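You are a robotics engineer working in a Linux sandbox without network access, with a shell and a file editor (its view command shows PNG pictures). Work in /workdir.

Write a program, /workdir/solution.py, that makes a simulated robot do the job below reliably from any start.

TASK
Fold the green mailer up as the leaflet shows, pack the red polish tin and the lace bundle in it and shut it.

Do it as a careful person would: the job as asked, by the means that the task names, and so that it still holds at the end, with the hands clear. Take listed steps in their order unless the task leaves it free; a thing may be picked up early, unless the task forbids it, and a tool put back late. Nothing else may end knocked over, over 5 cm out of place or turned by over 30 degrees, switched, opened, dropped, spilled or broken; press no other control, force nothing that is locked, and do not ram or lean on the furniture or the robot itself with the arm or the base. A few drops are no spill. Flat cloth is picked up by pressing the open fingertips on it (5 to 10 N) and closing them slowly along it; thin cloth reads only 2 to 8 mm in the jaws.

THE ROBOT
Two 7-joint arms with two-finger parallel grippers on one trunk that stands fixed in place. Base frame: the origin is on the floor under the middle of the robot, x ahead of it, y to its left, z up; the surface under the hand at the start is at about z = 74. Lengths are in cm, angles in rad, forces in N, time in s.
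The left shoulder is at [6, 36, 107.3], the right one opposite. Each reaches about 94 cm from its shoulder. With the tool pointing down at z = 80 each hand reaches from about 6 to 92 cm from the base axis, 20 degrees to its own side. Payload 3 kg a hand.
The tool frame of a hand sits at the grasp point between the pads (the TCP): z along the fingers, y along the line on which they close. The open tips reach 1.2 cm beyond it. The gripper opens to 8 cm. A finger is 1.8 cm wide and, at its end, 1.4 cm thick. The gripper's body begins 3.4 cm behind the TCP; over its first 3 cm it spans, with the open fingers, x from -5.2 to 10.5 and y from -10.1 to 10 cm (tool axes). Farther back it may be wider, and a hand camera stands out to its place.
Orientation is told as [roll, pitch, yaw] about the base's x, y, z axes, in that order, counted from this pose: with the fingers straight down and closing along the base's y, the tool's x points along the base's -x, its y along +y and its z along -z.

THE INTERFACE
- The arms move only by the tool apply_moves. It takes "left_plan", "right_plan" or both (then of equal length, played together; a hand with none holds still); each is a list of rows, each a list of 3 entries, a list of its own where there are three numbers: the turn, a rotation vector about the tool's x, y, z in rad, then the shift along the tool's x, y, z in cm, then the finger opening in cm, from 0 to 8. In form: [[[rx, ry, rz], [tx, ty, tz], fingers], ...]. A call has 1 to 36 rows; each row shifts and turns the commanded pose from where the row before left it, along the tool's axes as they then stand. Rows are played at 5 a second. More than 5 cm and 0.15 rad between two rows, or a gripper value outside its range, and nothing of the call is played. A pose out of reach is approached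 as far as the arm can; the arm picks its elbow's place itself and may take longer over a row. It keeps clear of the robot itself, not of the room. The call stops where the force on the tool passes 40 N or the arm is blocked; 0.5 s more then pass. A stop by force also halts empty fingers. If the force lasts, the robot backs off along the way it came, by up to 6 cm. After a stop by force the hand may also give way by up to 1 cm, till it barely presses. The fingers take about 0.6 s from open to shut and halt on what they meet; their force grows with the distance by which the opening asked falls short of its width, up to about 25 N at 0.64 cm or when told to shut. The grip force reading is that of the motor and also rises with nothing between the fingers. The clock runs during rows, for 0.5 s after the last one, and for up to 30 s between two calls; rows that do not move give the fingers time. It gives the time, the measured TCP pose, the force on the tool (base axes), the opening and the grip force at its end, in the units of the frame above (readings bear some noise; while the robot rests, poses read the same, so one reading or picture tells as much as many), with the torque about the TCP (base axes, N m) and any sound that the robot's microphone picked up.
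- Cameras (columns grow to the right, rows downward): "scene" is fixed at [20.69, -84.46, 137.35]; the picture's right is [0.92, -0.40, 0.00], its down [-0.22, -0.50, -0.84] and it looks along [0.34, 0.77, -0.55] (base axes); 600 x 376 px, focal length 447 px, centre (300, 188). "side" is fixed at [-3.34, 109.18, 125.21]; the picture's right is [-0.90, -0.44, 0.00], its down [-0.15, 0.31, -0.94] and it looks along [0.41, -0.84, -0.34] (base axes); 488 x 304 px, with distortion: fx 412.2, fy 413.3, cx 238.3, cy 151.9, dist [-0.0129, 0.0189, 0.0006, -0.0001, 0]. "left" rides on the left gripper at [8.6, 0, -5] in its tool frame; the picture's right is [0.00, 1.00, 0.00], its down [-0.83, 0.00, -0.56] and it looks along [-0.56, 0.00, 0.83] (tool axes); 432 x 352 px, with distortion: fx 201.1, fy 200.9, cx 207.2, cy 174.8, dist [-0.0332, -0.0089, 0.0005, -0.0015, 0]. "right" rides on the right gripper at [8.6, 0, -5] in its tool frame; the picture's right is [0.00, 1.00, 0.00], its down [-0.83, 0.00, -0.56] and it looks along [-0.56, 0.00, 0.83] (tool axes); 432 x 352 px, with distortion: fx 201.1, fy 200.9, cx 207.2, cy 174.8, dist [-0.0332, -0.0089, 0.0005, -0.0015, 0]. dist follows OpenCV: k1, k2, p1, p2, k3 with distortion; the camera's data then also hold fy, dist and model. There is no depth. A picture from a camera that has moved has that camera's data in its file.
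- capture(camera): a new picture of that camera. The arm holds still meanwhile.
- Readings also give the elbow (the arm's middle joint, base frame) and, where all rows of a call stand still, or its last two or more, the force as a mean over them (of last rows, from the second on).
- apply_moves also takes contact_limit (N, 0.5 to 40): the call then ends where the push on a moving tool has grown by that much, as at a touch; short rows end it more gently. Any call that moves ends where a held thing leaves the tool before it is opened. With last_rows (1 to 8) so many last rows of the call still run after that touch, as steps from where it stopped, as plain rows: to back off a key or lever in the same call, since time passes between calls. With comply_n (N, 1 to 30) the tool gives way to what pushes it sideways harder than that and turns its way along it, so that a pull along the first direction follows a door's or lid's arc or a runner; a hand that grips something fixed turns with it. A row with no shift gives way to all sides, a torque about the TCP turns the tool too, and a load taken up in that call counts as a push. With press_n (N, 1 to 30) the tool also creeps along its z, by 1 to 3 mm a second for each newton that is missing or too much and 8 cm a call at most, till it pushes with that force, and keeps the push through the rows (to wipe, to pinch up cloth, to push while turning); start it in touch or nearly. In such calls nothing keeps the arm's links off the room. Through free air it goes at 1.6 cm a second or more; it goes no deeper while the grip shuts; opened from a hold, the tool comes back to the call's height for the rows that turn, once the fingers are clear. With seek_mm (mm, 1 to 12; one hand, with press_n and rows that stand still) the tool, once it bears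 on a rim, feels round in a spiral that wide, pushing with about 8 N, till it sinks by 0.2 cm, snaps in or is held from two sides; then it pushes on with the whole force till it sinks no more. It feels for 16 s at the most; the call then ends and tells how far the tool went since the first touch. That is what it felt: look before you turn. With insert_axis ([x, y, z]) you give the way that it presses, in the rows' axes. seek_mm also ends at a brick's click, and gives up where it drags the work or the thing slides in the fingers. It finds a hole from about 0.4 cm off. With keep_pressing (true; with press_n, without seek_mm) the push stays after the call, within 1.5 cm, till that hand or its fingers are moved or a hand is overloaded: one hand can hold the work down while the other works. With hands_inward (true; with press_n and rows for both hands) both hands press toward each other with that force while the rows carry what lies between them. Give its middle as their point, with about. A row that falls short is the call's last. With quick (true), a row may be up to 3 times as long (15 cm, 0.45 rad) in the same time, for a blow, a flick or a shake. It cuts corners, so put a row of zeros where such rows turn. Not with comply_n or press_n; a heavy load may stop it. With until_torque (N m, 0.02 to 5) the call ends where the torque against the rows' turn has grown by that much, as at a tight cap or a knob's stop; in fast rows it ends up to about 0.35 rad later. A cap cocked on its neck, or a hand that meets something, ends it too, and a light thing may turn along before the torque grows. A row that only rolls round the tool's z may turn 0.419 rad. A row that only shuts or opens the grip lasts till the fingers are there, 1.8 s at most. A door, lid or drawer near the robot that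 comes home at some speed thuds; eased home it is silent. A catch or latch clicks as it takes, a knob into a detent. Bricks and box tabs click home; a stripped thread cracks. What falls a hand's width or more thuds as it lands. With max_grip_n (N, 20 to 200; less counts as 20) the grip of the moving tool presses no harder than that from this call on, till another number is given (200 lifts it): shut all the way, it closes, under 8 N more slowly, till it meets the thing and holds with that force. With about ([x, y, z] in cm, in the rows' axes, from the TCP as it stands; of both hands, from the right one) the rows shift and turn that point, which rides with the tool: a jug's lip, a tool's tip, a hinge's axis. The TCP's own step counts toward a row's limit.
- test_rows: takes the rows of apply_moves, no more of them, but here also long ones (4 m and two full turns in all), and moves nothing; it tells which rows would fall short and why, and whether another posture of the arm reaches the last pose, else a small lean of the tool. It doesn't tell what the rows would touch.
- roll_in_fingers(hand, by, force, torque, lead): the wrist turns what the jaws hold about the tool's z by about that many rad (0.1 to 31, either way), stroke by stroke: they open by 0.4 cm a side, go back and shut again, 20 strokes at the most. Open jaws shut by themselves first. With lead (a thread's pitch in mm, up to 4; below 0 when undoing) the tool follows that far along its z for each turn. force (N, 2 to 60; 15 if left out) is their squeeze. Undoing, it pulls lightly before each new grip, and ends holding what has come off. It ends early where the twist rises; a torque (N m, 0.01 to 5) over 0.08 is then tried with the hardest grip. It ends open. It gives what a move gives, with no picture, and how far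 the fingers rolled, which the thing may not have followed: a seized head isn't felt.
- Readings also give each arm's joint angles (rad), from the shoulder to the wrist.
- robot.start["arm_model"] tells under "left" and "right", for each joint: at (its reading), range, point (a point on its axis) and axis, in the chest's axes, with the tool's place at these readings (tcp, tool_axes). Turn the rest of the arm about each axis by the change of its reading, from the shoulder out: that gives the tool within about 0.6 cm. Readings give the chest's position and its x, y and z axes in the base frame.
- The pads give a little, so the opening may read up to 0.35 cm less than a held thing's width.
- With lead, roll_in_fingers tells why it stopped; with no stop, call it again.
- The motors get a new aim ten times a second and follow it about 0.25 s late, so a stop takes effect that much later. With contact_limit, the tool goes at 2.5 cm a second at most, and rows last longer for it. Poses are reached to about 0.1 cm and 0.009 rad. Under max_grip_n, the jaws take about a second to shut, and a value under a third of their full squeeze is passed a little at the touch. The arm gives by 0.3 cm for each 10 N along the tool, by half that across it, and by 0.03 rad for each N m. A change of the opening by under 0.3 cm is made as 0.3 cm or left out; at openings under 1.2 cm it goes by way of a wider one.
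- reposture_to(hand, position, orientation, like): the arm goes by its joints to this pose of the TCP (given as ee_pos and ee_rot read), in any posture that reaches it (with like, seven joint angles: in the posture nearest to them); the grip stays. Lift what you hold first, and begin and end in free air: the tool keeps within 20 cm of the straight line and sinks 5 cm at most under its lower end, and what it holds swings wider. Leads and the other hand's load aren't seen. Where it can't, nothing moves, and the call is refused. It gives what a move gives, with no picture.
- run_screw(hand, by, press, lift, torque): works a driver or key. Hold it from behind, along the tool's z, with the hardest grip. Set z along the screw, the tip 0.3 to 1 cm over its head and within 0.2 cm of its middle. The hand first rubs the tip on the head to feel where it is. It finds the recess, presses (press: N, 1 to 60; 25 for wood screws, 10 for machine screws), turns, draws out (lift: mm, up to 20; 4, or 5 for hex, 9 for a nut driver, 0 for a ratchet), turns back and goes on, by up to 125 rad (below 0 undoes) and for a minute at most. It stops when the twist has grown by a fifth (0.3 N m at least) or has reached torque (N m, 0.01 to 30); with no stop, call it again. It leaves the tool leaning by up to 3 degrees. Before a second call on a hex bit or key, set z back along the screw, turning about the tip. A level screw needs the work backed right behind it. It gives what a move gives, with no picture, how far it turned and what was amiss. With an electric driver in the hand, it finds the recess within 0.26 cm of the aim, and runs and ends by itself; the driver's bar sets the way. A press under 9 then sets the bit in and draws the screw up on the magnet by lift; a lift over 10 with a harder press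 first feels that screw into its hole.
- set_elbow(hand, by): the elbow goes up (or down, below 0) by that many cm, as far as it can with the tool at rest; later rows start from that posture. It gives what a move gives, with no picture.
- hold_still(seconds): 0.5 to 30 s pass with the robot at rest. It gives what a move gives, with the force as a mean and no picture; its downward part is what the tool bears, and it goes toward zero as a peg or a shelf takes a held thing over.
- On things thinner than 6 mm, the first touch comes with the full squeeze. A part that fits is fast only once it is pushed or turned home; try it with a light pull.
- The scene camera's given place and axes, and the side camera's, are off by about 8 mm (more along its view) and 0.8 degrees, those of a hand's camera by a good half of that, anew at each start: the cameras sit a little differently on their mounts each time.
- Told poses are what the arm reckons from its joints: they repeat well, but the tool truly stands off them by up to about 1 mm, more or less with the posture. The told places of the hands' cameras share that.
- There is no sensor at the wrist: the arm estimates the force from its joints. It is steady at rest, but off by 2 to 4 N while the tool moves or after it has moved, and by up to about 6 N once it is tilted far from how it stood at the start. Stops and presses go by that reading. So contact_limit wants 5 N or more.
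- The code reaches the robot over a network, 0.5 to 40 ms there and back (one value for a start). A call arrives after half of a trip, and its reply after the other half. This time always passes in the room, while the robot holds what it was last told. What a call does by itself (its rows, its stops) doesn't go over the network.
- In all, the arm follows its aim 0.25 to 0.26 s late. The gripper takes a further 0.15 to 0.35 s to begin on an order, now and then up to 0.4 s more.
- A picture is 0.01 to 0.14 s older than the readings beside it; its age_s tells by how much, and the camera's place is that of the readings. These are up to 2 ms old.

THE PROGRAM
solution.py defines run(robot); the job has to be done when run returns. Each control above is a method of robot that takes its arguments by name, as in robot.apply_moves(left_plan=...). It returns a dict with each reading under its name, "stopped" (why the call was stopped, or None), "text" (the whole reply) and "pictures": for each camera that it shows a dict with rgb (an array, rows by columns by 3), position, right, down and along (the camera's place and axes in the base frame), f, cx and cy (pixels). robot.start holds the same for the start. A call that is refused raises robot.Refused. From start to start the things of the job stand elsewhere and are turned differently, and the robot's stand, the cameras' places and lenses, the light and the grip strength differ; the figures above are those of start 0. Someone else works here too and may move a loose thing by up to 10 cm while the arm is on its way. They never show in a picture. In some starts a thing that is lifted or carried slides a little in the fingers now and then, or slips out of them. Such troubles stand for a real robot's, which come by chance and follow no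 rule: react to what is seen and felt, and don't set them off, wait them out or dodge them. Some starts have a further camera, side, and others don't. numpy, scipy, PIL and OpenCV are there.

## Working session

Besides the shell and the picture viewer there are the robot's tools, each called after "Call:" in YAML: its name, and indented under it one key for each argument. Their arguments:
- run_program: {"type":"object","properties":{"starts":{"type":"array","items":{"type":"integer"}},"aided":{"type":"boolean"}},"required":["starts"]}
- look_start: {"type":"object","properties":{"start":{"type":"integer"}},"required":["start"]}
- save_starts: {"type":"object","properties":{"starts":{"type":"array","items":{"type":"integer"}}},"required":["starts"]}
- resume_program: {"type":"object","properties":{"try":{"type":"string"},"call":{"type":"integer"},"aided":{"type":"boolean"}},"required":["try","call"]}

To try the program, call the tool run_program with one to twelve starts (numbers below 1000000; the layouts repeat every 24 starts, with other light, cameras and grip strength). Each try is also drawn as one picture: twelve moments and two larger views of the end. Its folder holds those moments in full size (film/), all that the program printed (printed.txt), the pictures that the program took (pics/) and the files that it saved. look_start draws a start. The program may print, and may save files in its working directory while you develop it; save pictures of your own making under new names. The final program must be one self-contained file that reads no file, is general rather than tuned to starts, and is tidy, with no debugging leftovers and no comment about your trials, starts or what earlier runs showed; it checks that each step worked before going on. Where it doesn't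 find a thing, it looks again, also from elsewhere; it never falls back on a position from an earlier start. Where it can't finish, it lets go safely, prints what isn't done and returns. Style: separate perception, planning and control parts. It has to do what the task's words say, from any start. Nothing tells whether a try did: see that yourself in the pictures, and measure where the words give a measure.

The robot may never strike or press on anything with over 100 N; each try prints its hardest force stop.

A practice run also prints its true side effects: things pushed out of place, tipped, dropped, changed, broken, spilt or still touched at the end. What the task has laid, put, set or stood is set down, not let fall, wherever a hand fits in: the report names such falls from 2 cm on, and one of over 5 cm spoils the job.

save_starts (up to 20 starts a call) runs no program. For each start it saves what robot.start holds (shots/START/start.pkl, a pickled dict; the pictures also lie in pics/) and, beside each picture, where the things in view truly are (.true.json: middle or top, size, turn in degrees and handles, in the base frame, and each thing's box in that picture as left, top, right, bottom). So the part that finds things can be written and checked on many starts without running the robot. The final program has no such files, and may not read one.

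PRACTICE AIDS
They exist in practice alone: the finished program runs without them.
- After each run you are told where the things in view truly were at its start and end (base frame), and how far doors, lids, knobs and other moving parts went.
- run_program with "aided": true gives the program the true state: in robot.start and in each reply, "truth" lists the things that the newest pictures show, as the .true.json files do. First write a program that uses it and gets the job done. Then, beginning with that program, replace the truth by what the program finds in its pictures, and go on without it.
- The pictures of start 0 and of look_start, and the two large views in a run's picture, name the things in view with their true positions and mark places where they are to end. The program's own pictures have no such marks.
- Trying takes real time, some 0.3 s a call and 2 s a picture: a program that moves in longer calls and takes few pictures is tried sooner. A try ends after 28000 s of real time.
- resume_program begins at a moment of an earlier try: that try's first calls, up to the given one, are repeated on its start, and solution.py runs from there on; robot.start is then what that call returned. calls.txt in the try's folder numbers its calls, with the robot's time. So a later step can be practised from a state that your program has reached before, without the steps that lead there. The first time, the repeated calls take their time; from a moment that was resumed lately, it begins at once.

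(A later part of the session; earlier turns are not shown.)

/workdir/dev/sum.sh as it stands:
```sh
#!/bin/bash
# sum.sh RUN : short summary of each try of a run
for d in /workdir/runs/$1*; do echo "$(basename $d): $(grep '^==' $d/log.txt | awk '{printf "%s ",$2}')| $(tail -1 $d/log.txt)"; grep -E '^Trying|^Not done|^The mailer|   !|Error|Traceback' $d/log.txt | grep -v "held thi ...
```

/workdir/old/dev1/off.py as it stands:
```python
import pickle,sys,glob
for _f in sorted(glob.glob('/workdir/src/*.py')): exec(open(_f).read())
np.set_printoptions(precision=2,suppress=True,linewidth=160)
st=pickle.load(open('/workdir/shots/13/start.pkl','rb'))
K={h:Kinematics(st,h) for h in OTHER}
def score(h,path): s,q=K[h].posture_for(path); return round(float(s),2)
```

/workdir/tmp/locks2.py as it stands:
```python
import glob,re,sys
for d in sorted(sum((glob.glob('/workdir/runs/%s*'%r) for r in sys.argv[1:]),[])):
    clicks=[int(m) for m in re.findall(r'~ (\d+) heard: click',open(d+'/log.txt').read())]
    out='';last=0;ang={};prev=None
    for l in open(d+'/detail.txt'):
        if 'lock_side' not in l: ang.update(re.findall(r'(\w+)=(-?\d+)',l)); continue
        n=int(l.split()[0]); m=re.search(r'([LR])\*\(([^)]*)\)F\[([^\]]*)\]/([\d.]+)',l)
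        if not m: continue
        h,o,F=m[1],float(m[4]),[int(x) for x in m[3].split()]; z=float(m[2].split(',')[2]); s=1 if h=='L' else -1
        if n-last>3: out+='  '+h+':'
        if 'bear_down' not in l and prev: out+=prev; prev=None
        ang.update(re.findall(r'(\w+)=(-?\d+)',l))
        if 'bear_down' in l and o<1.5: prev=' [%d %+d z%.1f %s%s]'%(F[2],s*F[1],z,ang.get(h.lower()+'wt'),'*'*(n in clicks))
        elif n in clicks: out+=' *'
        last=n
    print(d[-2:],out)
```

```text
truly, at the start (base frame, cm): green mailer middle [45.3, 2.1, 74.1], turned 25.0 degrees; red polish tin middle [38.9, 41.0, 75.0], turned 173.0 degrees; green mailer inside top [45.2, 2.5, 74.3], turned 25.0 degrees; lace bundle middle [40.7, -28.3, 74.8], turned -73.0 degrees; green mailer front wall middle [49.0, -5.9, 74.1], turned to 0.0 degrees (shut 90.0, open 0.0); green mailer right front ear middle [59.8, -0.8, 74.1], turned to -0.0 degrees (shut 90.0, open 0.0); green mailer left front ear middle [38.0, -10.7, 74.1], turned to -0.0 degrees (shut 90.0, open 0.0); green mailer right lid wing middle [48.1, 22.6, 74.1], turned to 0.0 degrees (shut 90.0, open 0.0); green mailer right outer wall middle [57.2, 7.5, 74.1], turned to -0.0 degrees (shut 90.0, open 0.0); green mailer right wall top middle [60.3, 9.0, 74.1], turned to 0.0 degrees (shut 90.0, open 0.0); green mailer right back ear middle [52.6, 15.0, 74.1], turned to 0.0 degrees (shut 90.0, open 0.0); green mailer right inner wall middle [63.4, 10.4, 74.1], turned to 0.0 degrees (shut 90.0, open 0.0); leaflet middle [80.5, -42.7, 87.3], turned -91.0 degrees; green mailer lid middle [38.1, 18.0, 74.1], turned to -0.0 degrees (shut 90.0, open 0.0); green mailer tuck flap middle [34.6, 25.5, 74.1], turned to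 -0.0 degrees (shut 90.0, open 0.0); green mailer back wall middle [41.7, 10.1, 74.1], turned to -0.0 degrees (shut 90.0, open 0.0)
truly, at the end (base frame, cm): green mailer middle [52.5, 17.0, 74.1], turned -93.0 degrees; red polish tin middle [51.3, 20.6, 75.3], turned 171.0 degrees; green mailer inside top [52.9, 17.0, 74.3], turned -93.0 degrees; lace bundle middle [52.6, 13.9, 75.1], turned -154.0 degrees; green mailer left wall top middle [53.0, 26.5, 80.5], turned to 87.5 degrees (shut 90.0, open 0.0); green mailer left front ear middle [49.8, 26.7, 77.2], turned to 89.5 degrees (shut 90.0, open 0.0); green mailer left outer wall middle [53.0, 26.8, 77.3], turned to 89.6 degrees (shut 90.0, open 0.0); green mailer left lid wing middle [53.1, 25.6, 77.9], turned to 92.1 degrees (shut 90.0, open 0.0); green mailer left inner wall middle [53.0, 26.1, 77.4], turned to 91.8 degrees (shut 90.0, open 0.0); green mailer left back ear middle [56.1, 26.3, 77.1], turned to 89.5 degrees (shut 90.0, open 0.0); green mailer lid middle [52.6, 17.0, 80.2], turned to 91.4 degrees (shut 90.0, open 0.0); green mailer front wall middle [46.8, 17.3, 77.3], turned to 89.4 degrees (shut 90.0, open 0.0); green mailer tuck flap middle [47.1, 17.3, 77.2], turned to 88.2 degrees (shut 90.0, open 0.0); green mailer back wall middle [58.1, 16.7, 77.3], turned to 91.0 degrees (shut 90.0, open 0.0)
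truly, parts that move: green mailer front wall turns from 90 (shut) to 0 (open) degrees: 0 at the start, 0 to 90.1 on the way, 89.4 at the end; green mailer right front ear turns from 90 (shut) to 0 (open) degrees: -0 at the start, -1.8 to 165.9 on the way, 89.5 at the end; green mailer left front ear turns from 90 (shut) to 0 (open) degrees: -0 at the start, -0 to 163.3 on the way, 89.5 at the end; green mailer right lid wing turns from 90 (shut) to 0 (open) degrees: 0 at the start, 0 to 172 on the way, 92.4 at the end; green mailer right outer wall turns from 90 (shut) to 0 (open) degrees: -0 at the start, -0.1 to 90.5 on the way, 89.6 at the end; green mailer right wall top turns from 90 (shut) to 0 (open) degrees: 0 at the start, -0.4 to 90.7 on the way, 86.9 at the end; green mailer right back ear turns from 90 (shut) to 0 (open) degrees: 0 at the start, -64.8 to 159.9 on the way, 89.5 at the end; green mailer right inner wall turns from 90 (shut) to 0 (open) degrees: 0 at the start, 0 to 132.4 on the way, 92.5 at the end

start 96: the program ran to its end; ended at 997 s after 568 calls; force stops 0; side effects: none; picture: runs/092_start96/film.png
truly, at the start (base frame, cm): green mailer middle [45.2, 10.8, 74.1], turned -72.0 degrees; red polish tin middle [51.6, 37.5, 75.0], turned 73.0 degrees; green mailer inside top [45.5, 10.9, 74.3], turned -72.0 degrees; lace bundle middle [63.2, -5.2, 74.8], turned -134.0 degrees; green mailer right wall top middle [50.3, -4.8, 74.1], turned to 0.0 degrees (shut 90.0, open 0.0); green mailer right inner wall middle [51.4, -8.1, 74.1], turned to 0.0 degrees (shut 90.0, open 0.0); green mailer right outer wall middle [49.3, -1.5, 74.1], turned to -0.0 degrees (shut 90.0, open 0.0); green mailer right front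 ear middle [40.7, -3.3, 74.1], turned to -0.0 degrees (shut 90.0, open 0.0); green mailer right back ear middle [57.2, 2.2, 74.1], turned to 0.0 degrees (shut 90.0, open 0.0); green mailer left back ear middle [49.6, 24.9, 74.1], turned to 0.0 degrees (shut 90.0, open 0.0); green mailer left lid wing middle [58.3, 26.8, 74.1], turned to 0.0 degrees (shut 90.0, open 0.0); green mailer left inner wall middle [38.9, 29.7, 74.1], turned to 0.0 degrees (shut 90.0, open 0.0); green mailer left wall top middle [40.0, 26.5, 74.1], turned to 0.0 degrees (shut 90.0, open 0.0); green mailer left outer wall middle [41.1, 23.2, 74.1], turned to -0.0 degrees (shut 90.0, open 0.0); green mailer front wall middle [36.8, 8.1, 74.1], turned to 0.0 degrees (shut 90.0, open 0.0); green mailer back wall middle [53.5, 13.6, 74.1], turned to -0.0 degrees (shut 90.0, open 0.0)
truly, at the end (base frame, cm): green mailer middle [49.6, 23.1, 74.1], turned -97.0 degrees; red polish tin middle [48.7, 26.7, 75.3], turned 66.0 degrees; green mailer inside top [50.0, 23.1, 74.3], turned -97.0 degrees; lace bundle middle [49.5, 20.2, 75.1], turned -158.0 degrees; green mailer left wall top middle [50.9, 32.6, 80.5], turned to 87.0 degrees (shut 90.0, open 0.0); green mailer left front ear middle [47.7, 33.0, 77.2], turned to 89.5 degrees (shut 90.0, open 0.0); green mailer left lid wing middle [50.9, 31.6, 77.9], turned to 93.3 degrees (shut 90.0, open 0.0); green mailer left outer wall middle [50.9, 32.9, 77.3], turned to 89.6 degrees (shut 90.0, open 0.0); green mailer left inner wall middle [50.8, 32.2, 77.4], turned to 92.4 degrees (shut 90.0, open 0.0); green mailer left back ear middle [53.9, 32.2, 77.1], turned to 89.5 degrees (shut 90.0, open 0.0); green mailer lid middle [49.7, 23.1, 80.2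], turned to 91.4 degrees (shut 90.0, open 0.0); green mailer front wall middle [44.0, 23.9, 77.3], turned to 89.3 degrees (shut 90.0, open 0.0); green mailer tuck flap middle [44.3, 23.8, 77.2], turned to 88.2 degrees (shut 90.0, open 0.0); green mailer back wall middle [55.2, 22.4, 77.3], turned to 91.0 degrees (shut 90.0, open 0.0); green mailer right wall top middle [48.4, 13.7, 80.5], turned to 86.4 degrees (shut 90.0, open 0.0); leaflet middle [74.2, -37.9, 87.3], turned -93.0 degrees
truly, parts that move: green mailer right wall top turns from 90 (shut) to 0 (open) degrees: 0 at the start, -0.2 to 90.1 on the way, 86.4 at the end; green mailer right inner wall turns from 90 (shut) to 0 (open) degrees: 0 at the start, 0 to 137.5 on the way, 93 at the end; green mailer right outer wall turns from 90 (shut) to 0 (open) degrees: -0 at the start, -11 to 90.5 on the way, 89.6 at the end; green mailer right front ear turns from 90 (shut) to 0 (open) degrees: -0 at the start, -1.7 to 165.3 on the way, 89.5 at the end; green mailer right back ear turns from 90 (shut) to 0 (open) degrees: 0 at the start, -61.1 to 163.7 on the way, 89.5 at the end; green mailer left back ear turns from 90 (shut) to 0 (open) degrees: 0 at the start, -61.1 to 150.2 on the way, 89.5 at the end; green mailer left lid wing turns from 90 (shut) to 0 (open) degrees: 0 at the start, 0 to 172 on the way, 93.3 at the end; green mailer left inner wall turns from 90 (shut) to 0 (open) degrees: 0 at the start, -0.1 to 122.9 on the way, 92.4 at the end

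start 97: the program ran to its end; ended at 1101 s after 635 calls; force stops 0; side effects: none; picture: runs/092_start97/film.png
truly, at the start (base frame, cm): green mailer middle [36.1, 15.2, 74.1], turned -101.0 degrees; red polish tin middle [46.0, 44.6, 75.0], turned 148.0 degrees; green mailer inside top [36.5, 15.2, 74.3], turned -101.0 degrees; lace bundle middle [31.0, -27.7, 74.8], turned -114.0 degrees; green mailer left inner wall middle [39.8, 34.8, 74.1], turned to 0.0 degrees (shut 90.0, open 0.0); green mailer left wall top middle [39.1, 31.4, 74.1], turned to 0.0 degrees (shut 90.0, open 0.0); green mailer right lid wing middle [51.2, 1.2, 74.1], turned to 0.0 degrees (shut 90.0, open 0.0); green mailer left outer wall middle [38.5, 28.0, 74.1], turned to -0.0 degrees (shut 90.0, open 0.0); green mailer right back ear middle [42.4, 1.8, 74.1], turned to 0.0 degrees (shut 90.0, open 0.0); green mailer left front ear middle [29.8, 28.6, 74.1], turned to -0.0 degrees (shut 90.0, open 0.0); green mailer left back ear middle [46.8, 25.4, 74.1], turned to 0.0 degrees (shut 90.0, open 0.0); green mailer right wall top middle [33.1, -1.0, 74.1], turned to 0.0 degrees (shut 90.0, open 0.0); green mailer right inner wall middle [32.4, -4.3, 74.1], turned to 0.0 degrees (shut 90.0, open 0.0); green mailer right outer wall middle [33.7, 2.5, 74.1], turned to -0.0 degrees (shut 90.0, open 0.0); green mailer lid middle [53.2, 12.0, 74.1], turned to -0.0 degrees (shut 90.0, open 0.0); green mailer back wall middle [44.8, 13.6, 74.1], turned to -0.0 degrees (shut 90.0, open 0.0)
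truly, at the end (base frame, cm): green mailer middle [46.3, -4.0, 74.1], turned -102.0 degrees; red polish tin middle [45.5, -0.3, 75.3], turned 137.0 degrees; green mailer inside top [46.7, -4.1, 74.3], turned -102.0 degrees; lace bundle middle [45.8, -7.1, 75.1], turned -162.0 degrees; green mailer right wall top middle [44.3, -13.3, 80.5], turned to 87.5 degrees (shut 90.0, open 0.0); green mailer right outer wall middle [44.2, -13.7, 77.3], turned to 89.6 degrees (shut 90.0, open 0.0); green mailer right back ear middle [47.3, -14.0, 77.1], turned to 89.5 degrees (shut 90.0, open 0.0); green mailer right lid wing middle [44.6, -12.4, 77.9], turned to 94.1 degrees (shut 90.0, open 0.0); green mailer right inner wall middle [44.3, -13.0, 77.4], turned to 91.9 degrees (shut 90.0, open 0.0); green mailer right front ear middle [41.1, -12.6, 77.2], turned to 89.5 degrees (shut 90.0, open 0.0); leaflet middle [75.2, -22.0, 87.3], turned -86.0 degrees
truly, parts that move: green mailer left inner wall turns from 90 (shut) to 0 (open) degrees: 0 at the start, -0.1 to 123 on the way, 91.8 at the end; green mailer left wall top turns from 90 (shut) to 0 (open) degrees: 0 at the start, -0.2 to 90.5 on the way, 87.6 at the end; green mailer right lid wing turns from 90 (shut) to 0 (open) degrees: 0 at the start, 0 to 172 on the way, 94.1 at the end; green mailer left outer wall turns from 90 (shut) to 0 (open) degrees: -0 at the start, -1.9 to 90.5 on the way, 89.6 at the end; green mailer right back ear turns from 90 (shut) to 0 (open) degrees: 0 at the start, -68.5 to 158.6 on the way, 89.5 at the end; green mailer left front ear turns from 90 (shut) to 0 (open) degrees: -0 at the start, -0 to 166.3 on the way, 89.5 at the end; green mailer left back ear turns from 90 (shut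) to 0 (open) degrees: 0 at the start, -68.5 to 149.7 on the way, 89.5 at the end; green mailer right wall top turns from 90 (shut) to 0 (open) degrees: 0 at the start, -0.1 to 89.9 on the way, 87.5 at the end
```

```bash
cd /workdir; dev/sum.sh 092 | cut -c1-170; python3 tmp/locks2.py 092
```

```text
092_start86: 0 52 183 203 243 284 352 395 446 487 526 554 569 595 | end 619 t1057 peak19
       ! 347  2 (left hand):  at 41 N 
    The mailer is folded, packed and shut.
092_start87: 0 54 198 218 257 298 365 408 456 497 536 548 560 572 | end 586 t964 peak6
       ! 544  5 (right hand):  at 50 N 
    Trying to fold the tuck flap: the right hand was stopped:  5 (right hand):  at 50 N 
       ! 556  5 (right hand):  at 50 N 
    Trying to fold the tuck flap: the right hand was stopped:  5 (right hand):  at 50 N 
       ! 568  5 (right hand):  at 67 N 
    Trying to fold the tuck flap: the right hand was stopped:  5 (right hand):  at 67 N 
       ! 580  5 (right hand):  at 51 N 
    Trying to fold the tuck flap: the right hand was stopped:  5 (right hand):  at 51 N 
    Not done: fold the tuck flap, fold the left wing, fold the right wing, shut the lid
092_start88: 0 50 150 172 212 253 334 377 415 421 467 505 533 546 574 | end 598 t1043 peak17
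       ! 124  4 (left hand):  at 40 N 
       ! 416 left hand out of reach, approached as far as the arm can
    Trying to pack the lace bundle: the left hand was stopped: left hand out of reach, approached as far as the arm can.
    The mailer is folded, packed and shut.
092_start89: 0 52 199 218 257 298 368 411 460 501 537 563 576 604 | end 629 t1111 peak21
       ! 136 left hand out of reach, approached as far as the arm can
       ! 138 left hand out of reach, approached as far as the arm can
       ! 144 left hand out of reach, approached as far as the arm can
       ! 146 left hand out of reach, approached as far as the arm can
       ! 148 left hand out of reach, approached as far as the arm can
    The mailer is folded, packed and shut.
092_start90: 0 52 150 168 207 248 317 360 408 448 487 499 511 523 551 566 592 | end 616 t1057 peak22
       ! 495  5 (right hand):  at 45 N 
    Trying to fold the tuck flap: the right hand was stopped:  5 (right hand):  at 45 N 
       ! 507  5 (right hand):  at 45 N 
    Trying to fold the tuck flap: the right hand was stopped:  5 (right hand):  at 45 N 
       ! 519  5 (right hand):  at 51 N 
    Trying to fold the tuck flap: the right hand was stopped:  5 (right hand):  at 51 N 
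    The mailer is folded, packed and shut.
092_start91: 0 49 159 179 219 260 315 358 408 449 488 516 531 559 | end 583 t1018 peak21
       ! 108 left hand out of reach, approached as far as the arm can
    The mailer is folded, packed and shut.
092_start92: 0 49 212 230 270 311 390 433 483 522 561 590 605 631 | end 656 t1112 peak17
    The mailer is folded, packed and shut.
092_start93: 0 51 162 182 221 262 346 391 441 482 521 549 562 590 | end 614 t1083 peak21
       ! 112 left hand out of reach, approached as far as the arm can
       ! 138  4 (left hand):  at 40 N 
    The mailer is folded, packed and shut.
092_start94: 0 53 107 157 179 219 260 339 382 419 460 499 527 542 570 | end 594 t1035 peak18
       ! 101  8 (right hand):  at 47 N 
    Trying to break the back crease: the right hand was stopped:  8 (right hand):  at 47 N 
    The mailer is folded, packed and shut.
092_start95: 0 49 182 201 239 280 335 378 438 476 513 539 554 580 | end 604 t1042 peak21
       ! 131 left hand out of reach, approached as far as the arm can
    The mailer is folded, packed and shut.
092_start96: 0 52 148 168 208 249 319 362 399 440 477 503 518 544 | end 568 t997 peak17
    The mailer is folded, packed and shut.
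092_start97: 0 50 76 152 172 211 252 306 349 384 432 464 500 537 565 580 610 | end 635 t1101 peak21
    Trying to pack the lace bundle: the lace bundle slipped out of the fingers.
    Trying to pack the lace bundle: the lace bundle slipped out of the fingers.
    The mailer is folded, packed and shut.
86   L: [29 +4 z3.4 64] [29 +2 z3.4 70] [29 +1 z3.3 80*]  R: [32 -1 z3.7 60] [20 +1 z3.3 81*]
87   L: [33 +0 z3.4 62] [29 +2 z3.4 70] [28 +3 z3.3 80*]  R: [30 +5 z3.9 60] [21 +3 z3.3 80*]
88   L: [29 -5 z3.5 61] [30 -7 z3.8 61] [32 -6 z3.3 75] [22 -5 z3.3 80*]  R: [19 -1 z3.2 80*]
89   L: [30 +8 z3.4 66] [30 +3 z3.3 80] *  R: [30 -5 z3.8 60] [22 -3 z3.3 80*]
90   L: [30 -2 z3.4 65] [30 -4 z3.4 70] [30 +0 z3.3 80*]  R: [31 -7 z4.0 59] [22 -6 z3.3 81*]
91   L: [33 +5 z3.6 58] [27 -4 z3.3 80*]  R: [32 -2 z3.7 60] [20 +1 z3.3 80*]
92   L: [32 +5 z3.5 59] [30 +1 z3.7 59] [29 -1 z3.3 73] [29 +2 z3.3 81*]  R: [29 +6 z3.7 60] [24 -1 z3.3 79*]
93   L: [30 +5 z3.4 66] [30 +2 z3.4 71] [30 +3 z3.3 78] *  R: [31 +5 z3.4 69] [19 +4 z3.3 80*]
94   L: [30 +4 z3.8 59] [29 -2 z3.4 73] [29 +0 z3.3 76] [20 +1 z3.3 80*]  R: [21 +3 z3.3 80*]
95   L: [30 +2 z3.4 68] [26 +0 z3.3 80*]  R: [31 -6 z3.8 59] [31 -8 z3.7 61] [17 -5 z3.3 82*]
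96   L: [28 +0 z3.4 65] [29 +2 z3.3 76] [23 +2 z3.3 80*]  R: [25 +0 z3.3 81*]
97   L: [31 +3 z3.7 59] [32 +2 z3.3 81*]  R: [26 -5 z3.3 81*]
```

```bash
cd /workdir && tail -42 runs/092_start87/log.txt | cut -c1-230
```

```text
== 408 lock the right wall t696 peak6
  411 see -0.06,-0.04,-0.3 w0.00  | rbe=82 | (53.2,8.2,8)  L[1 2 1]/0.28
  411 see -0.07,-0.03,-0.3 w0.00  |  | (53.2,8.2,8)  L[1 2 1]/0.28
   ! 426 stopped in row 2 (right hand): the held thing left the tool; the commanded pose is now the measured one
   ~ 445 heard: click, click
  456 see -0.14,-0.05,-0.4 w0.00 rfe-7 | rfe=90 riw=90 rwt=89 | (53.2,8.2,8)  L[1 1 1]/0.28
== 456 pack the lace bundle t778 peak29
  464 see -0.13,-0.13,0.4 w0.00  | rbe=90 | (53.2,8.2,8) 
  contents (0, 0) 0
  470 lace (55.4,-35.9,-2) z0.8 err [-0.25 -0.19] 0
  472 lace (55.4,-35.9,-2) z0.8 err [-0.51 -0.24] 0
  474 lace (55.4,-35.9,-2) z0.8 err [-0.48 -0.26] 0
  476 lace (55.4,-35.9,-2) z0.8 err [-0.64 -0.27] 0
  482 lace (50.6,-16.6,37) z12.3 err [-0.46 -0.59] 0
  485 see -0.19,-0.16,-0.2 w0.00  | row=90 | (53.2,8.2,8)  R[ 1 -2  1]/2.30
  497 see -0.16,-0.09,-0.2 w0.00  |  | (53.0,8.2,7) 
  contents (1, -1) 21
== 497 pack the tin t835 peak4
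  503 see -0.16,-0.11,-0.3 w0.00  |  | (53.0,8.2,7) 
  contents (1, -1) 22
  521 tin (40.8,32.8,145) z12.4 err [-0.27  0.08] 0
  524 see -0.18,-0.17,0.1 w0.08  |  | (53.0,8.2,7)  L[-1  1  1]/5.24
  536 see -0.16,-0.10,-0.2 w0.00  |  | (53.0,8.2,7) 
  contents (2, 1) 51
== 536 fold the tuck flap t887 peak5
  541 see -0.17,-0.27,-0.5 w0.00  |  | (53.0,8.2,7) 
   ! 544 stopped in row 5 (right hand): the force on the tool passed its limit at 50 N (the readings are from after the
Trying to fold the tuck flap: the right hand was stopped: stopped in row 5 (right hand): the force on the tool passed its limit at 50 N (the readings are from after the stop); the commanded pose is now the measured one.
== 548 fold the tuck flap t907 peak4
  553 see -0.21,-0.22,-0.0 w0.00  |  | (53.2,8.4,7) 
   ! 556 stopped in row 5 (right hand): the force on the tool passed its limit at 50 N (the readings are from after the
Trying to fold the tuck flap: the right hand was stopped: stopped in row 5 (right hand): the force on the tool passed its limit at 50 N (the readings are from after the stop); the commanded pose is now the measured one.
== 560 fold the tuck flap t925 peak4
  565 see -0.19,-0.19,-0.2 w0.00  |  | (53.6,9.0,7) 
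   ! 568 stopped in row 5 (right hand): the force on the tool passed its limit at 67 N (the readings are from after the
Trying to fold the tuck flap: the right hand was stopped: stopped in row 5 (right hand): the force on the tool passed its limit at 67 N (the readings are from after the stop); the commanded pose is now the measured one.
== 572 fold the tuck flap t943 peak5
  577 see -0.18,-0.21,-0.2 w0.00  |  | (54.0,9.5,7) 
   ! 580 stopped in row 5 (right hand): the force on the tool passed its limit at 51 N (the readings are from after the
Trying to fold the tuck flap: the right hand was stopped: stopped in row 5 (right hand): the force on the tool passed its limit at 51 N (the readings are from after the stop); the commanded pose is now the measured one.
Not done: fold the tuck flap, fold the left wing, fold the right wing, shut the lid
end 586 t964 peak6
```

```bash
cd /workdir && grep -E "^(54[2-7]|55[4-7]|56[6-9]|57[89]|58[01]) " runs/092_start87/detail.txt | cut -c1-170; echo; grep -E "^(49[3-6]|50[5-8]|51[7-9]|52[09]|53[0-3]) " runs/092_start90/detail.txt | cut -c1-170; cat dev/pic.py; grep -n "def approach" -A6 src/*.py; python3 dev/pic.py 092_start87 536 541 553
```

```text
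542 fly:1424/take  box0.2,0.3,1  
543 take:1567/hold_side R*(-5.9,-9.4,9.7)F[ 1 -3  1]/3.53  box0.2,0.3,1  
544 take:1568/hold_side R*(-4.6,-9.2,7.8)F[ 1 -2  1]/3.53 fw=91 box0.4,0.4,-0  stopped in row 5 (right hand): the force on the tool passed its limit at 50 N (the readings
545 park:1403/release R(-4.6,-9.2,7.8)F[ 1 -2  2]/3.53  box0.4,0.4,-0  
546 release:1556/let_go R*(-6.6,-9.3,11.8)F[ 2 -2  1]/4.23  box0.4,0.4,-0  
547 rise:1395/park  box0.4,0.4,-0  
554 fly:1424/take  box0.2,0.2,0  
555 take:1567/hold_side R*(-5.9,-9.4,9.7)F[ 1 -3  3]/3.50  box0.2,0.2,0  
556 take:1568/hold_side R*(-4.5,-9.1,7.9)F[ 1 -2  6]/3.50  box0.5,0.5,1  stopped in row 5 (right hand): the force on the tool passed its limit at 50 N (the readings are f
557 park:1403/release R(-4.5,-9.1,7.9)F[ 1 -2  6]/3.50  box0.5,0.5,1  
566 fly:1424/take  box0.2,0.2,0  
567 take:1567/hold_side R*(-5.8,-9.6,9.6)F[ 2 -2  2]/3.47  box0.2,0.2,0  
568 take:1568/hold_side R*(-4.5,-9.3,7.9)F[ 0 -2  8]/3.47  box0.6,0.5,1  stopped in row 5 (right hand): the force on the tool passed its limit at 67 N (the readings are f
569 park:1403/release R(-4.5,-9.3,7.8)F[ 1 -1  8]/3.47  box0.6,0.5,1  
578 fly:1424/take  box0.2,0.2,0  
579 take:1567/hold_side R*(-5.9,-9.5,9.6)F[ 1 -3  2]/3.56  box0.2,0.2,0  
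580 take:1568/hold_side R*(-4.6,-9.3,7.9)F[ 2 -4  7]/3.53  box0.6,0.5,1  stopped in row 5 (right hand): the force on the tool passed its limit at 51 N (the readings are f
581 park:1403/release R(-4.6,-9.3,7.9)F[ 1 -5  8]/3.53  box0.6,0.5,1  

493 fly:1424/take  box0.2,0.2,-0  
494 take:1567/hold_side R*(-5.9,-9.6,9.7)F[-2  4  0]/3.54  box0.2,0.2,-0  
495 take:1568/hold_side R*(-4.6,-9.4,7.9)F[-1  3  3]/3.52 fw=91 box0.5,0.4,0  stopped in row 5 (right hand): the force on the tool passed its limit at 45 N (the readings 
496 park:1403/release R(-4.6,-9.4,7.9)F[-1  3  2]/3.52  box0.5,0.4,0  
505 fly:1424/take  box0.2,0.2,0  
506 take:1567/hold_side R*(-5.8,-9.5,9.6)F[ 0  4 -1]/3.54  box0.2,0.2,0  
507 take:1568/hold_side R*(-4.5,-9.3,7.9)F[-2  3  2]/3.54  box0.6,0.5,0  stopped in row 5 (right hand): the force on the tool passed its limit at 45 N (the readings are f
508 park:1403/release R(-4.5,-9.3,7.9)F[-2  3  3]/3.54  box0.6,0.5,0  
517 fly:1424/take  box0.2,0.2,-0  
518 take:1567/hold_side R*(-5.7,-9.4,9.7)F[-2  5 -1]/3.54  box0.2,0.2,-0  
519 take:1568/hold_side R*(-4.5,-9.2,7.9)F[-1  3  3]/3.52  box0.6,0.4,-0  stopped in row 5 (right hand): the force on the tool passed its limit at 51 N (the readings are 
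520 park:1403/release R(-4.5,-9.2,7.9)F[-2  3  3]/3.52  box0.6,0.4,-0  
529 fly:1424/take  box0.2,0.3,-0  
530 take:1567/hold_side R*(-5.7,-9.5,9.7)F[0 3 1]/3.47  box0.2,0.3,-0  
531 take:1568/hold_side R*(-3.6,-9.5,5.1)F[-1  4  0]/3.47  box0.2,0.3,-0  
532 pinch:1361/take R*(-3.6,-9.5,5.1)F[-2  4  0]/0.95  box0.1,-0.0,-0  
533 drag:1584/drag_to R*(-4.1,-7.7,5.2)F[-1  4  1]/0.95  box-0.3,1.8,-0  
# pic.py RUN call... -> tmp/a.png
exec(open('/workdir/dev/off.py').read())
d=rundir(sys.argv[1]); M=picmap(d); ims=[]
for a in sys.argv[2:]:
    f=M[min(M,key=lambda n:abs(n-int(a)))] if a[0]!='f' else sorted(glob.glob(d+'/film/*.png'))[int(a[1:])]
    im=cv2.resize(cv2.imread(f),(490,400) if a[0]!='f' else (490,400)); im=(255*(im/255.)**.7).astype(np.uint8); cv2.putText(im,a+' '+f.split('_')[-1][:-4],(3,14),0,.5,(0,255,255)); ims.append(im)
sheet(ims,min(3,len(ims)))
src/f_place.py:36:def approach(grip, opening=4.0):
src/f_place.py-37-    """The way along the fingers to astride a panel."""
src/f_place.py-38-    return [grip.opened(opening).backed(5.0), grip.opened(opening)]
src/f_place.py-39-
src/f_place.py-40-
src/f_place.py-41-def stroke_work(box):
src/f_place.py-42-    """The paths (hand, poses) of a stage of the job, for a mailer at this place."""
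```

View /workdir/runs/092_start87/film.png

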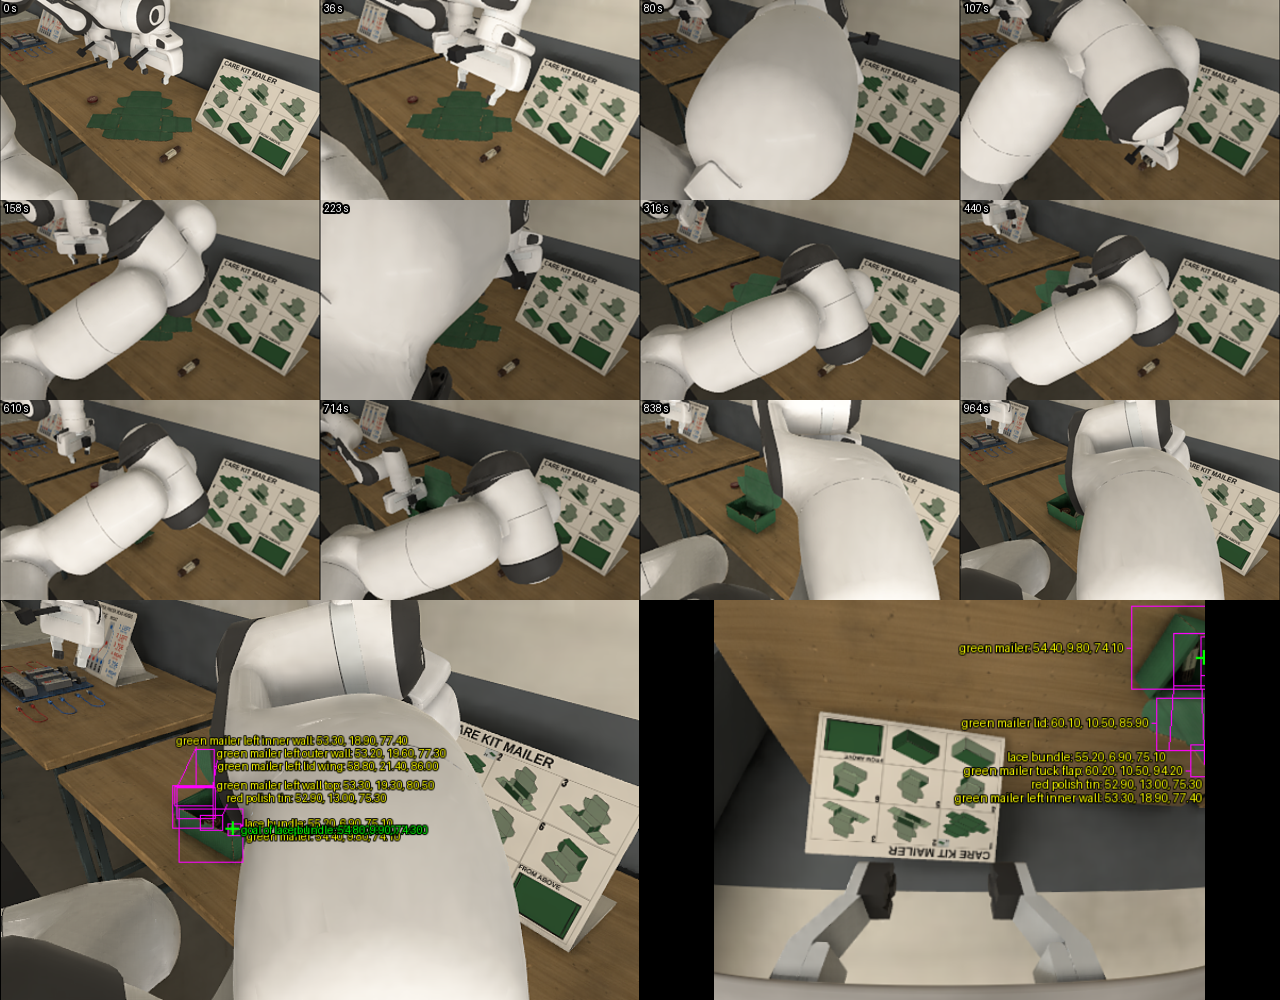

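```bash
cd /workdir && grep -A3 "! 416" runs/092_start88/log.txt | cut -c1-330; grep -E "^41[5-7] " runs/092_start88/detail.txt | cut -c1-150; echo; grep -A2 -E "! (136|138|144|146|148)" runs/092_start89/log.txt | cut -c1-260; grep -E "^1(3[3-9]|4[0-9]|5[0-2]) " runs/092_start89/detail.txt | cut -c1-130; echo; grep -E "^(9[6-9]|10[0-3]) " runs/092_start94/detail.txt | cut -c1-170;  grep -E "^34[5-9] " runs/092_start86/detail.txt | cut -c1-170
```

```text
   ! 416 left hand out of reach, approached as far as the arm can
     at [47.36 16.69 79.08] z [ 0.01 -0.21 -0.98] x [ 0.    0.98 -0.21] goal [47.13 14.93 78.5 ] q [-1.1   1.24  1.24  2.44 -1.54  0.9  -0.32] other [ 48.04  14.99 103.  ] row 15 (row 15: the arm would meet the other arm; short by 0.6 cm and 0.0 rad)
     T left hand would fall short: row 1 (row 1: the arm would meet the other arm; short by 1.9 cm and 0.035 rad; no clear posture reaches the last pose from here; it does with the tool turned by [0.0, 0.262, -0.052] rad about the base axes)
Trying to pack the lace bundle: the left hand was stopped: left hand out of reach, approached as far as the arm can.
416 drag:1584/drag_to L*(-4.4,-9.9,5.1)F[-1 -2 -1]/0.28  box2.2,-16.1,7  

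   ! 136 left hand out of reach, approached as far as the arm can
     at [ 43.37  23.34 104.08] z [ 0.3  -0.48 -0.82] x [0.85 0.53 0.  ] goal [ 43.84  23.96 105.88] q [-1.89  0.36  2.02  2.35 -2.86 -0.57  0.45] other [ 41.21 -36.34 112.55] row 7 (row 7: joint 5, 6 at its end (1 is at the shoulder); short by 1.9 cm and 0.0 r
     T left hand would fall short: row 1 (row 1: joint 5, 6 at its end (1 is at the shoulder); short by 1.9 cm and 0.0 rad; another posture of the arm reaches the last pose)
   ! 138 left hand out of reach, approached as far as the arm can
     at [ 43.43  23.4  104.08] z [ 0.31 -0.48 -0.82] x [0.85 0.53 0.  ] goal [ 50.87  34.25 112.88] q [-1.88  0.36  2.02  2.35 -2.86 -0.57  0.45] other [ 41.21 -36.34 112.55] row 1 (row 1: joint 5, 6 at its end (1 is at the shoulder); short by 3.9 cm and 0.0 r
     T left hand would fall short: row 1 (row 1: joint 5, 6 at its end (1 is at the shoulder); short by 15.7 cm and 0.0 rad; another posture of the arm reaches the last pose)
--
   ! 144 left hand out of reach, approached as far as the arm can
     at [ 43.51  23.5  104.11] z [ 0.31 -0.48 -0.82] x [0.85 0.53 0.  ] goal [ 46.21  27.45 105.88] q [-1.88  0.35  2.01  2.35 -2.86 -0.57  0.44] other [ 45. -38. 112.] row 2 (row 2: joint 5, 6 at its end (1 is at the shoulder); short by 2.5 cm and 0.0 rad)
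     T left hand would fall short: row 1 (row 1: joint 5, 6 at its end (1 is at the shoulder); short by 5.0 cm and 0.0 rad; another posture of the arm reaches the last pose)
   ! 146 left hand out of reach, approached as far as the arm can
     at [ 43.57  23.59 104.11] z [ 0.31 -0.48 -0.82] x [0.85 0.53 0.  ] goal [ 46.24  27.49 105.88] q [-1.88  0.35  2.01  2.35 -2.86 -0.58  0.44] other [ 45. -38. 112.] row 2 (row 2: joint 5, 6 at its end (1 is at the shoulder); short by 2.5 cm and 0.0 rad)
     T left hand would fall short: row 1 (row 1: joint 5, 6 at its end (1 is at the shoulder); short by 5.0 cm and 0.0 rad; another posture of the arm reaches the last pose)
   ! 148 left hand out of reach, approached as far as the arm can
     at [ 43.64  23.67 104.12] z [ 0.31 -0.48 -0.82] x [0.85 0.53 0.  ] goal [ 50.89  34.26 112.88] q [-1.88  0.35  2.    2.35 -2.86 -0.58  0.44] other [ 45. -38. 112.] row 1 (row 1: joint 5, 6 at its end (1 is at the shoulder); short by 3.8 cm and 0.0 rad)
     T left hand would fall short: row 1 (row 1: joint 5, 6 at its end (1 is at the shoulder); short by 15.4 cm and 0.0 rad; another posture of the arm reaches the last pose)
133 drag:1584/hold_handle L*(2.6,20.3,4.2)F[-1  2  3]/0.29  box-8.1,4.6,-34  
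134 park:1403/release L(0.1,19.3,4.2)F[-2  1  3]/0.29  box0.1,0.3,0  
135 release:1556/let_go L*(0.1,22.0,7.8)F[-1  1  2]/6.00 liw=16 lwt=7 box0.2,-0.3,0  
136 rise:1395/park  box0.2,-0.3,0  
138 park:1403/release  box0.2,-0.3,0  
140 fly:1424/look  box0.2,-0.3,0  
143 park:1403/take_handle  box0.1,0.0,-0  
144 rise:1395/fly  box0.1,0.0,-0  
146 rise:1395/park  box0.1,0.0,-0  
148 park:1403/fly  box0.1,0.0,-0  
150 reposture:1429/fly  box0.0,-0.0,-1  
151 fly:1424/take_handle  box0.1,0.0,-0  
152 park:1403/fly  box0.1,0.0,-0  

96 lift_edge:1655/take_handle L(0.1,3.3,1.7)F[-4  6 13]/5.58 R*(-0.0,-19.1,1.6)F[-1  0  1]/8.00 riw=0 rwt=0 box-0.1,0.2,0  
97 press:1374/lift_edge L*(0.1,3.3,1.7)F[-3  6 16]/5.58 R(-0.0,-19.2,1.6)F[-1  0  1]/8.00  box-0.1,0.2,0  
98 press:1374/lift_edge L*(0.1,3.3,1.7)F[-3  6 19]/5.58 R(-0.0,-19.2,1.6)F[-1  0  1]/8.00  box-0.1,0.2,0  
99 lift_edge:1659/take_handle L(0.1,3.3,1.7)F[-3  6 19]/5.58 R*(0.0,-18.7,1.5)F[ -2 -12   0]/8.00  box-0.1,0.2,0  
100 lift_edge:1660/take_handle L(0.1,3.4,1.7)F[-4  8 19]/5.58 R*(0.1,-17.9,6.6)F[-3 -9  2]/8.00 riw=22 rwt=17 box-0.1,0.2,0  
101 take_handle:1635/hold_handle L(0.2,3.5,1.7)F[-4  4  9]/5.59 R*(0.3,-17.4,7.8)F[ 0  1 -1]/6.50 rwt=4 box0.2,2.2,-1  stopped in row 8 (right hand): the force on the too
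102 release:1556/let_go L(0.3,3.5,1.7)F[0 0 3]/5.56 R*(0.3,-19.9,11.5)F[-1  0 -2]/7.20  box0.2,2.2,-0  
103 rise:1395/park L(0.3,3.5,1.7)F[0 1 3]/5.58  box0.2,2.2,-0  
345 bear_down:1386/lock_side L*(-1.0,9.5,3.3)F[ 1  1 29]/0.97 R(-5.6,-7.1,4.6)F[ 3 -1 -3]/0.28 liw=100 lwt=80 box0.2,-0.0,-0  
346 lock_side:1858/fold_side L*(-1.0,9.5,3.3)F[0 1 2]/2.94 R(-5.6,-7.1,4.6)F[ 0  0 -2]/0.28 bw=88 box0.2,-0.0,-0  
347 bear_down:1386/lock_side L*(-1.0,9.2,3.2)F[-1  0  2]/2.94 R(-5.6,-7.1,4.6)F[ 1  0 -2]/0.28 liw=90 lwt=89 box0.1,-0.0,-0  stopped in row 2 (left hand): the force on th
348 lock_side:1860/fold_side L*(-1.1,9.3,9.1)F[-1  1 -1]/2.94 R(-5.6,-7.1,4.6)F[ 0 -1 -2]/0.28  box0.1,0.0,-0  
349 rise:1395/fly R(-5.6,-7.1,4.6)F[ 0  0 -1]/0.28  box0.1,0.0,-0  
```

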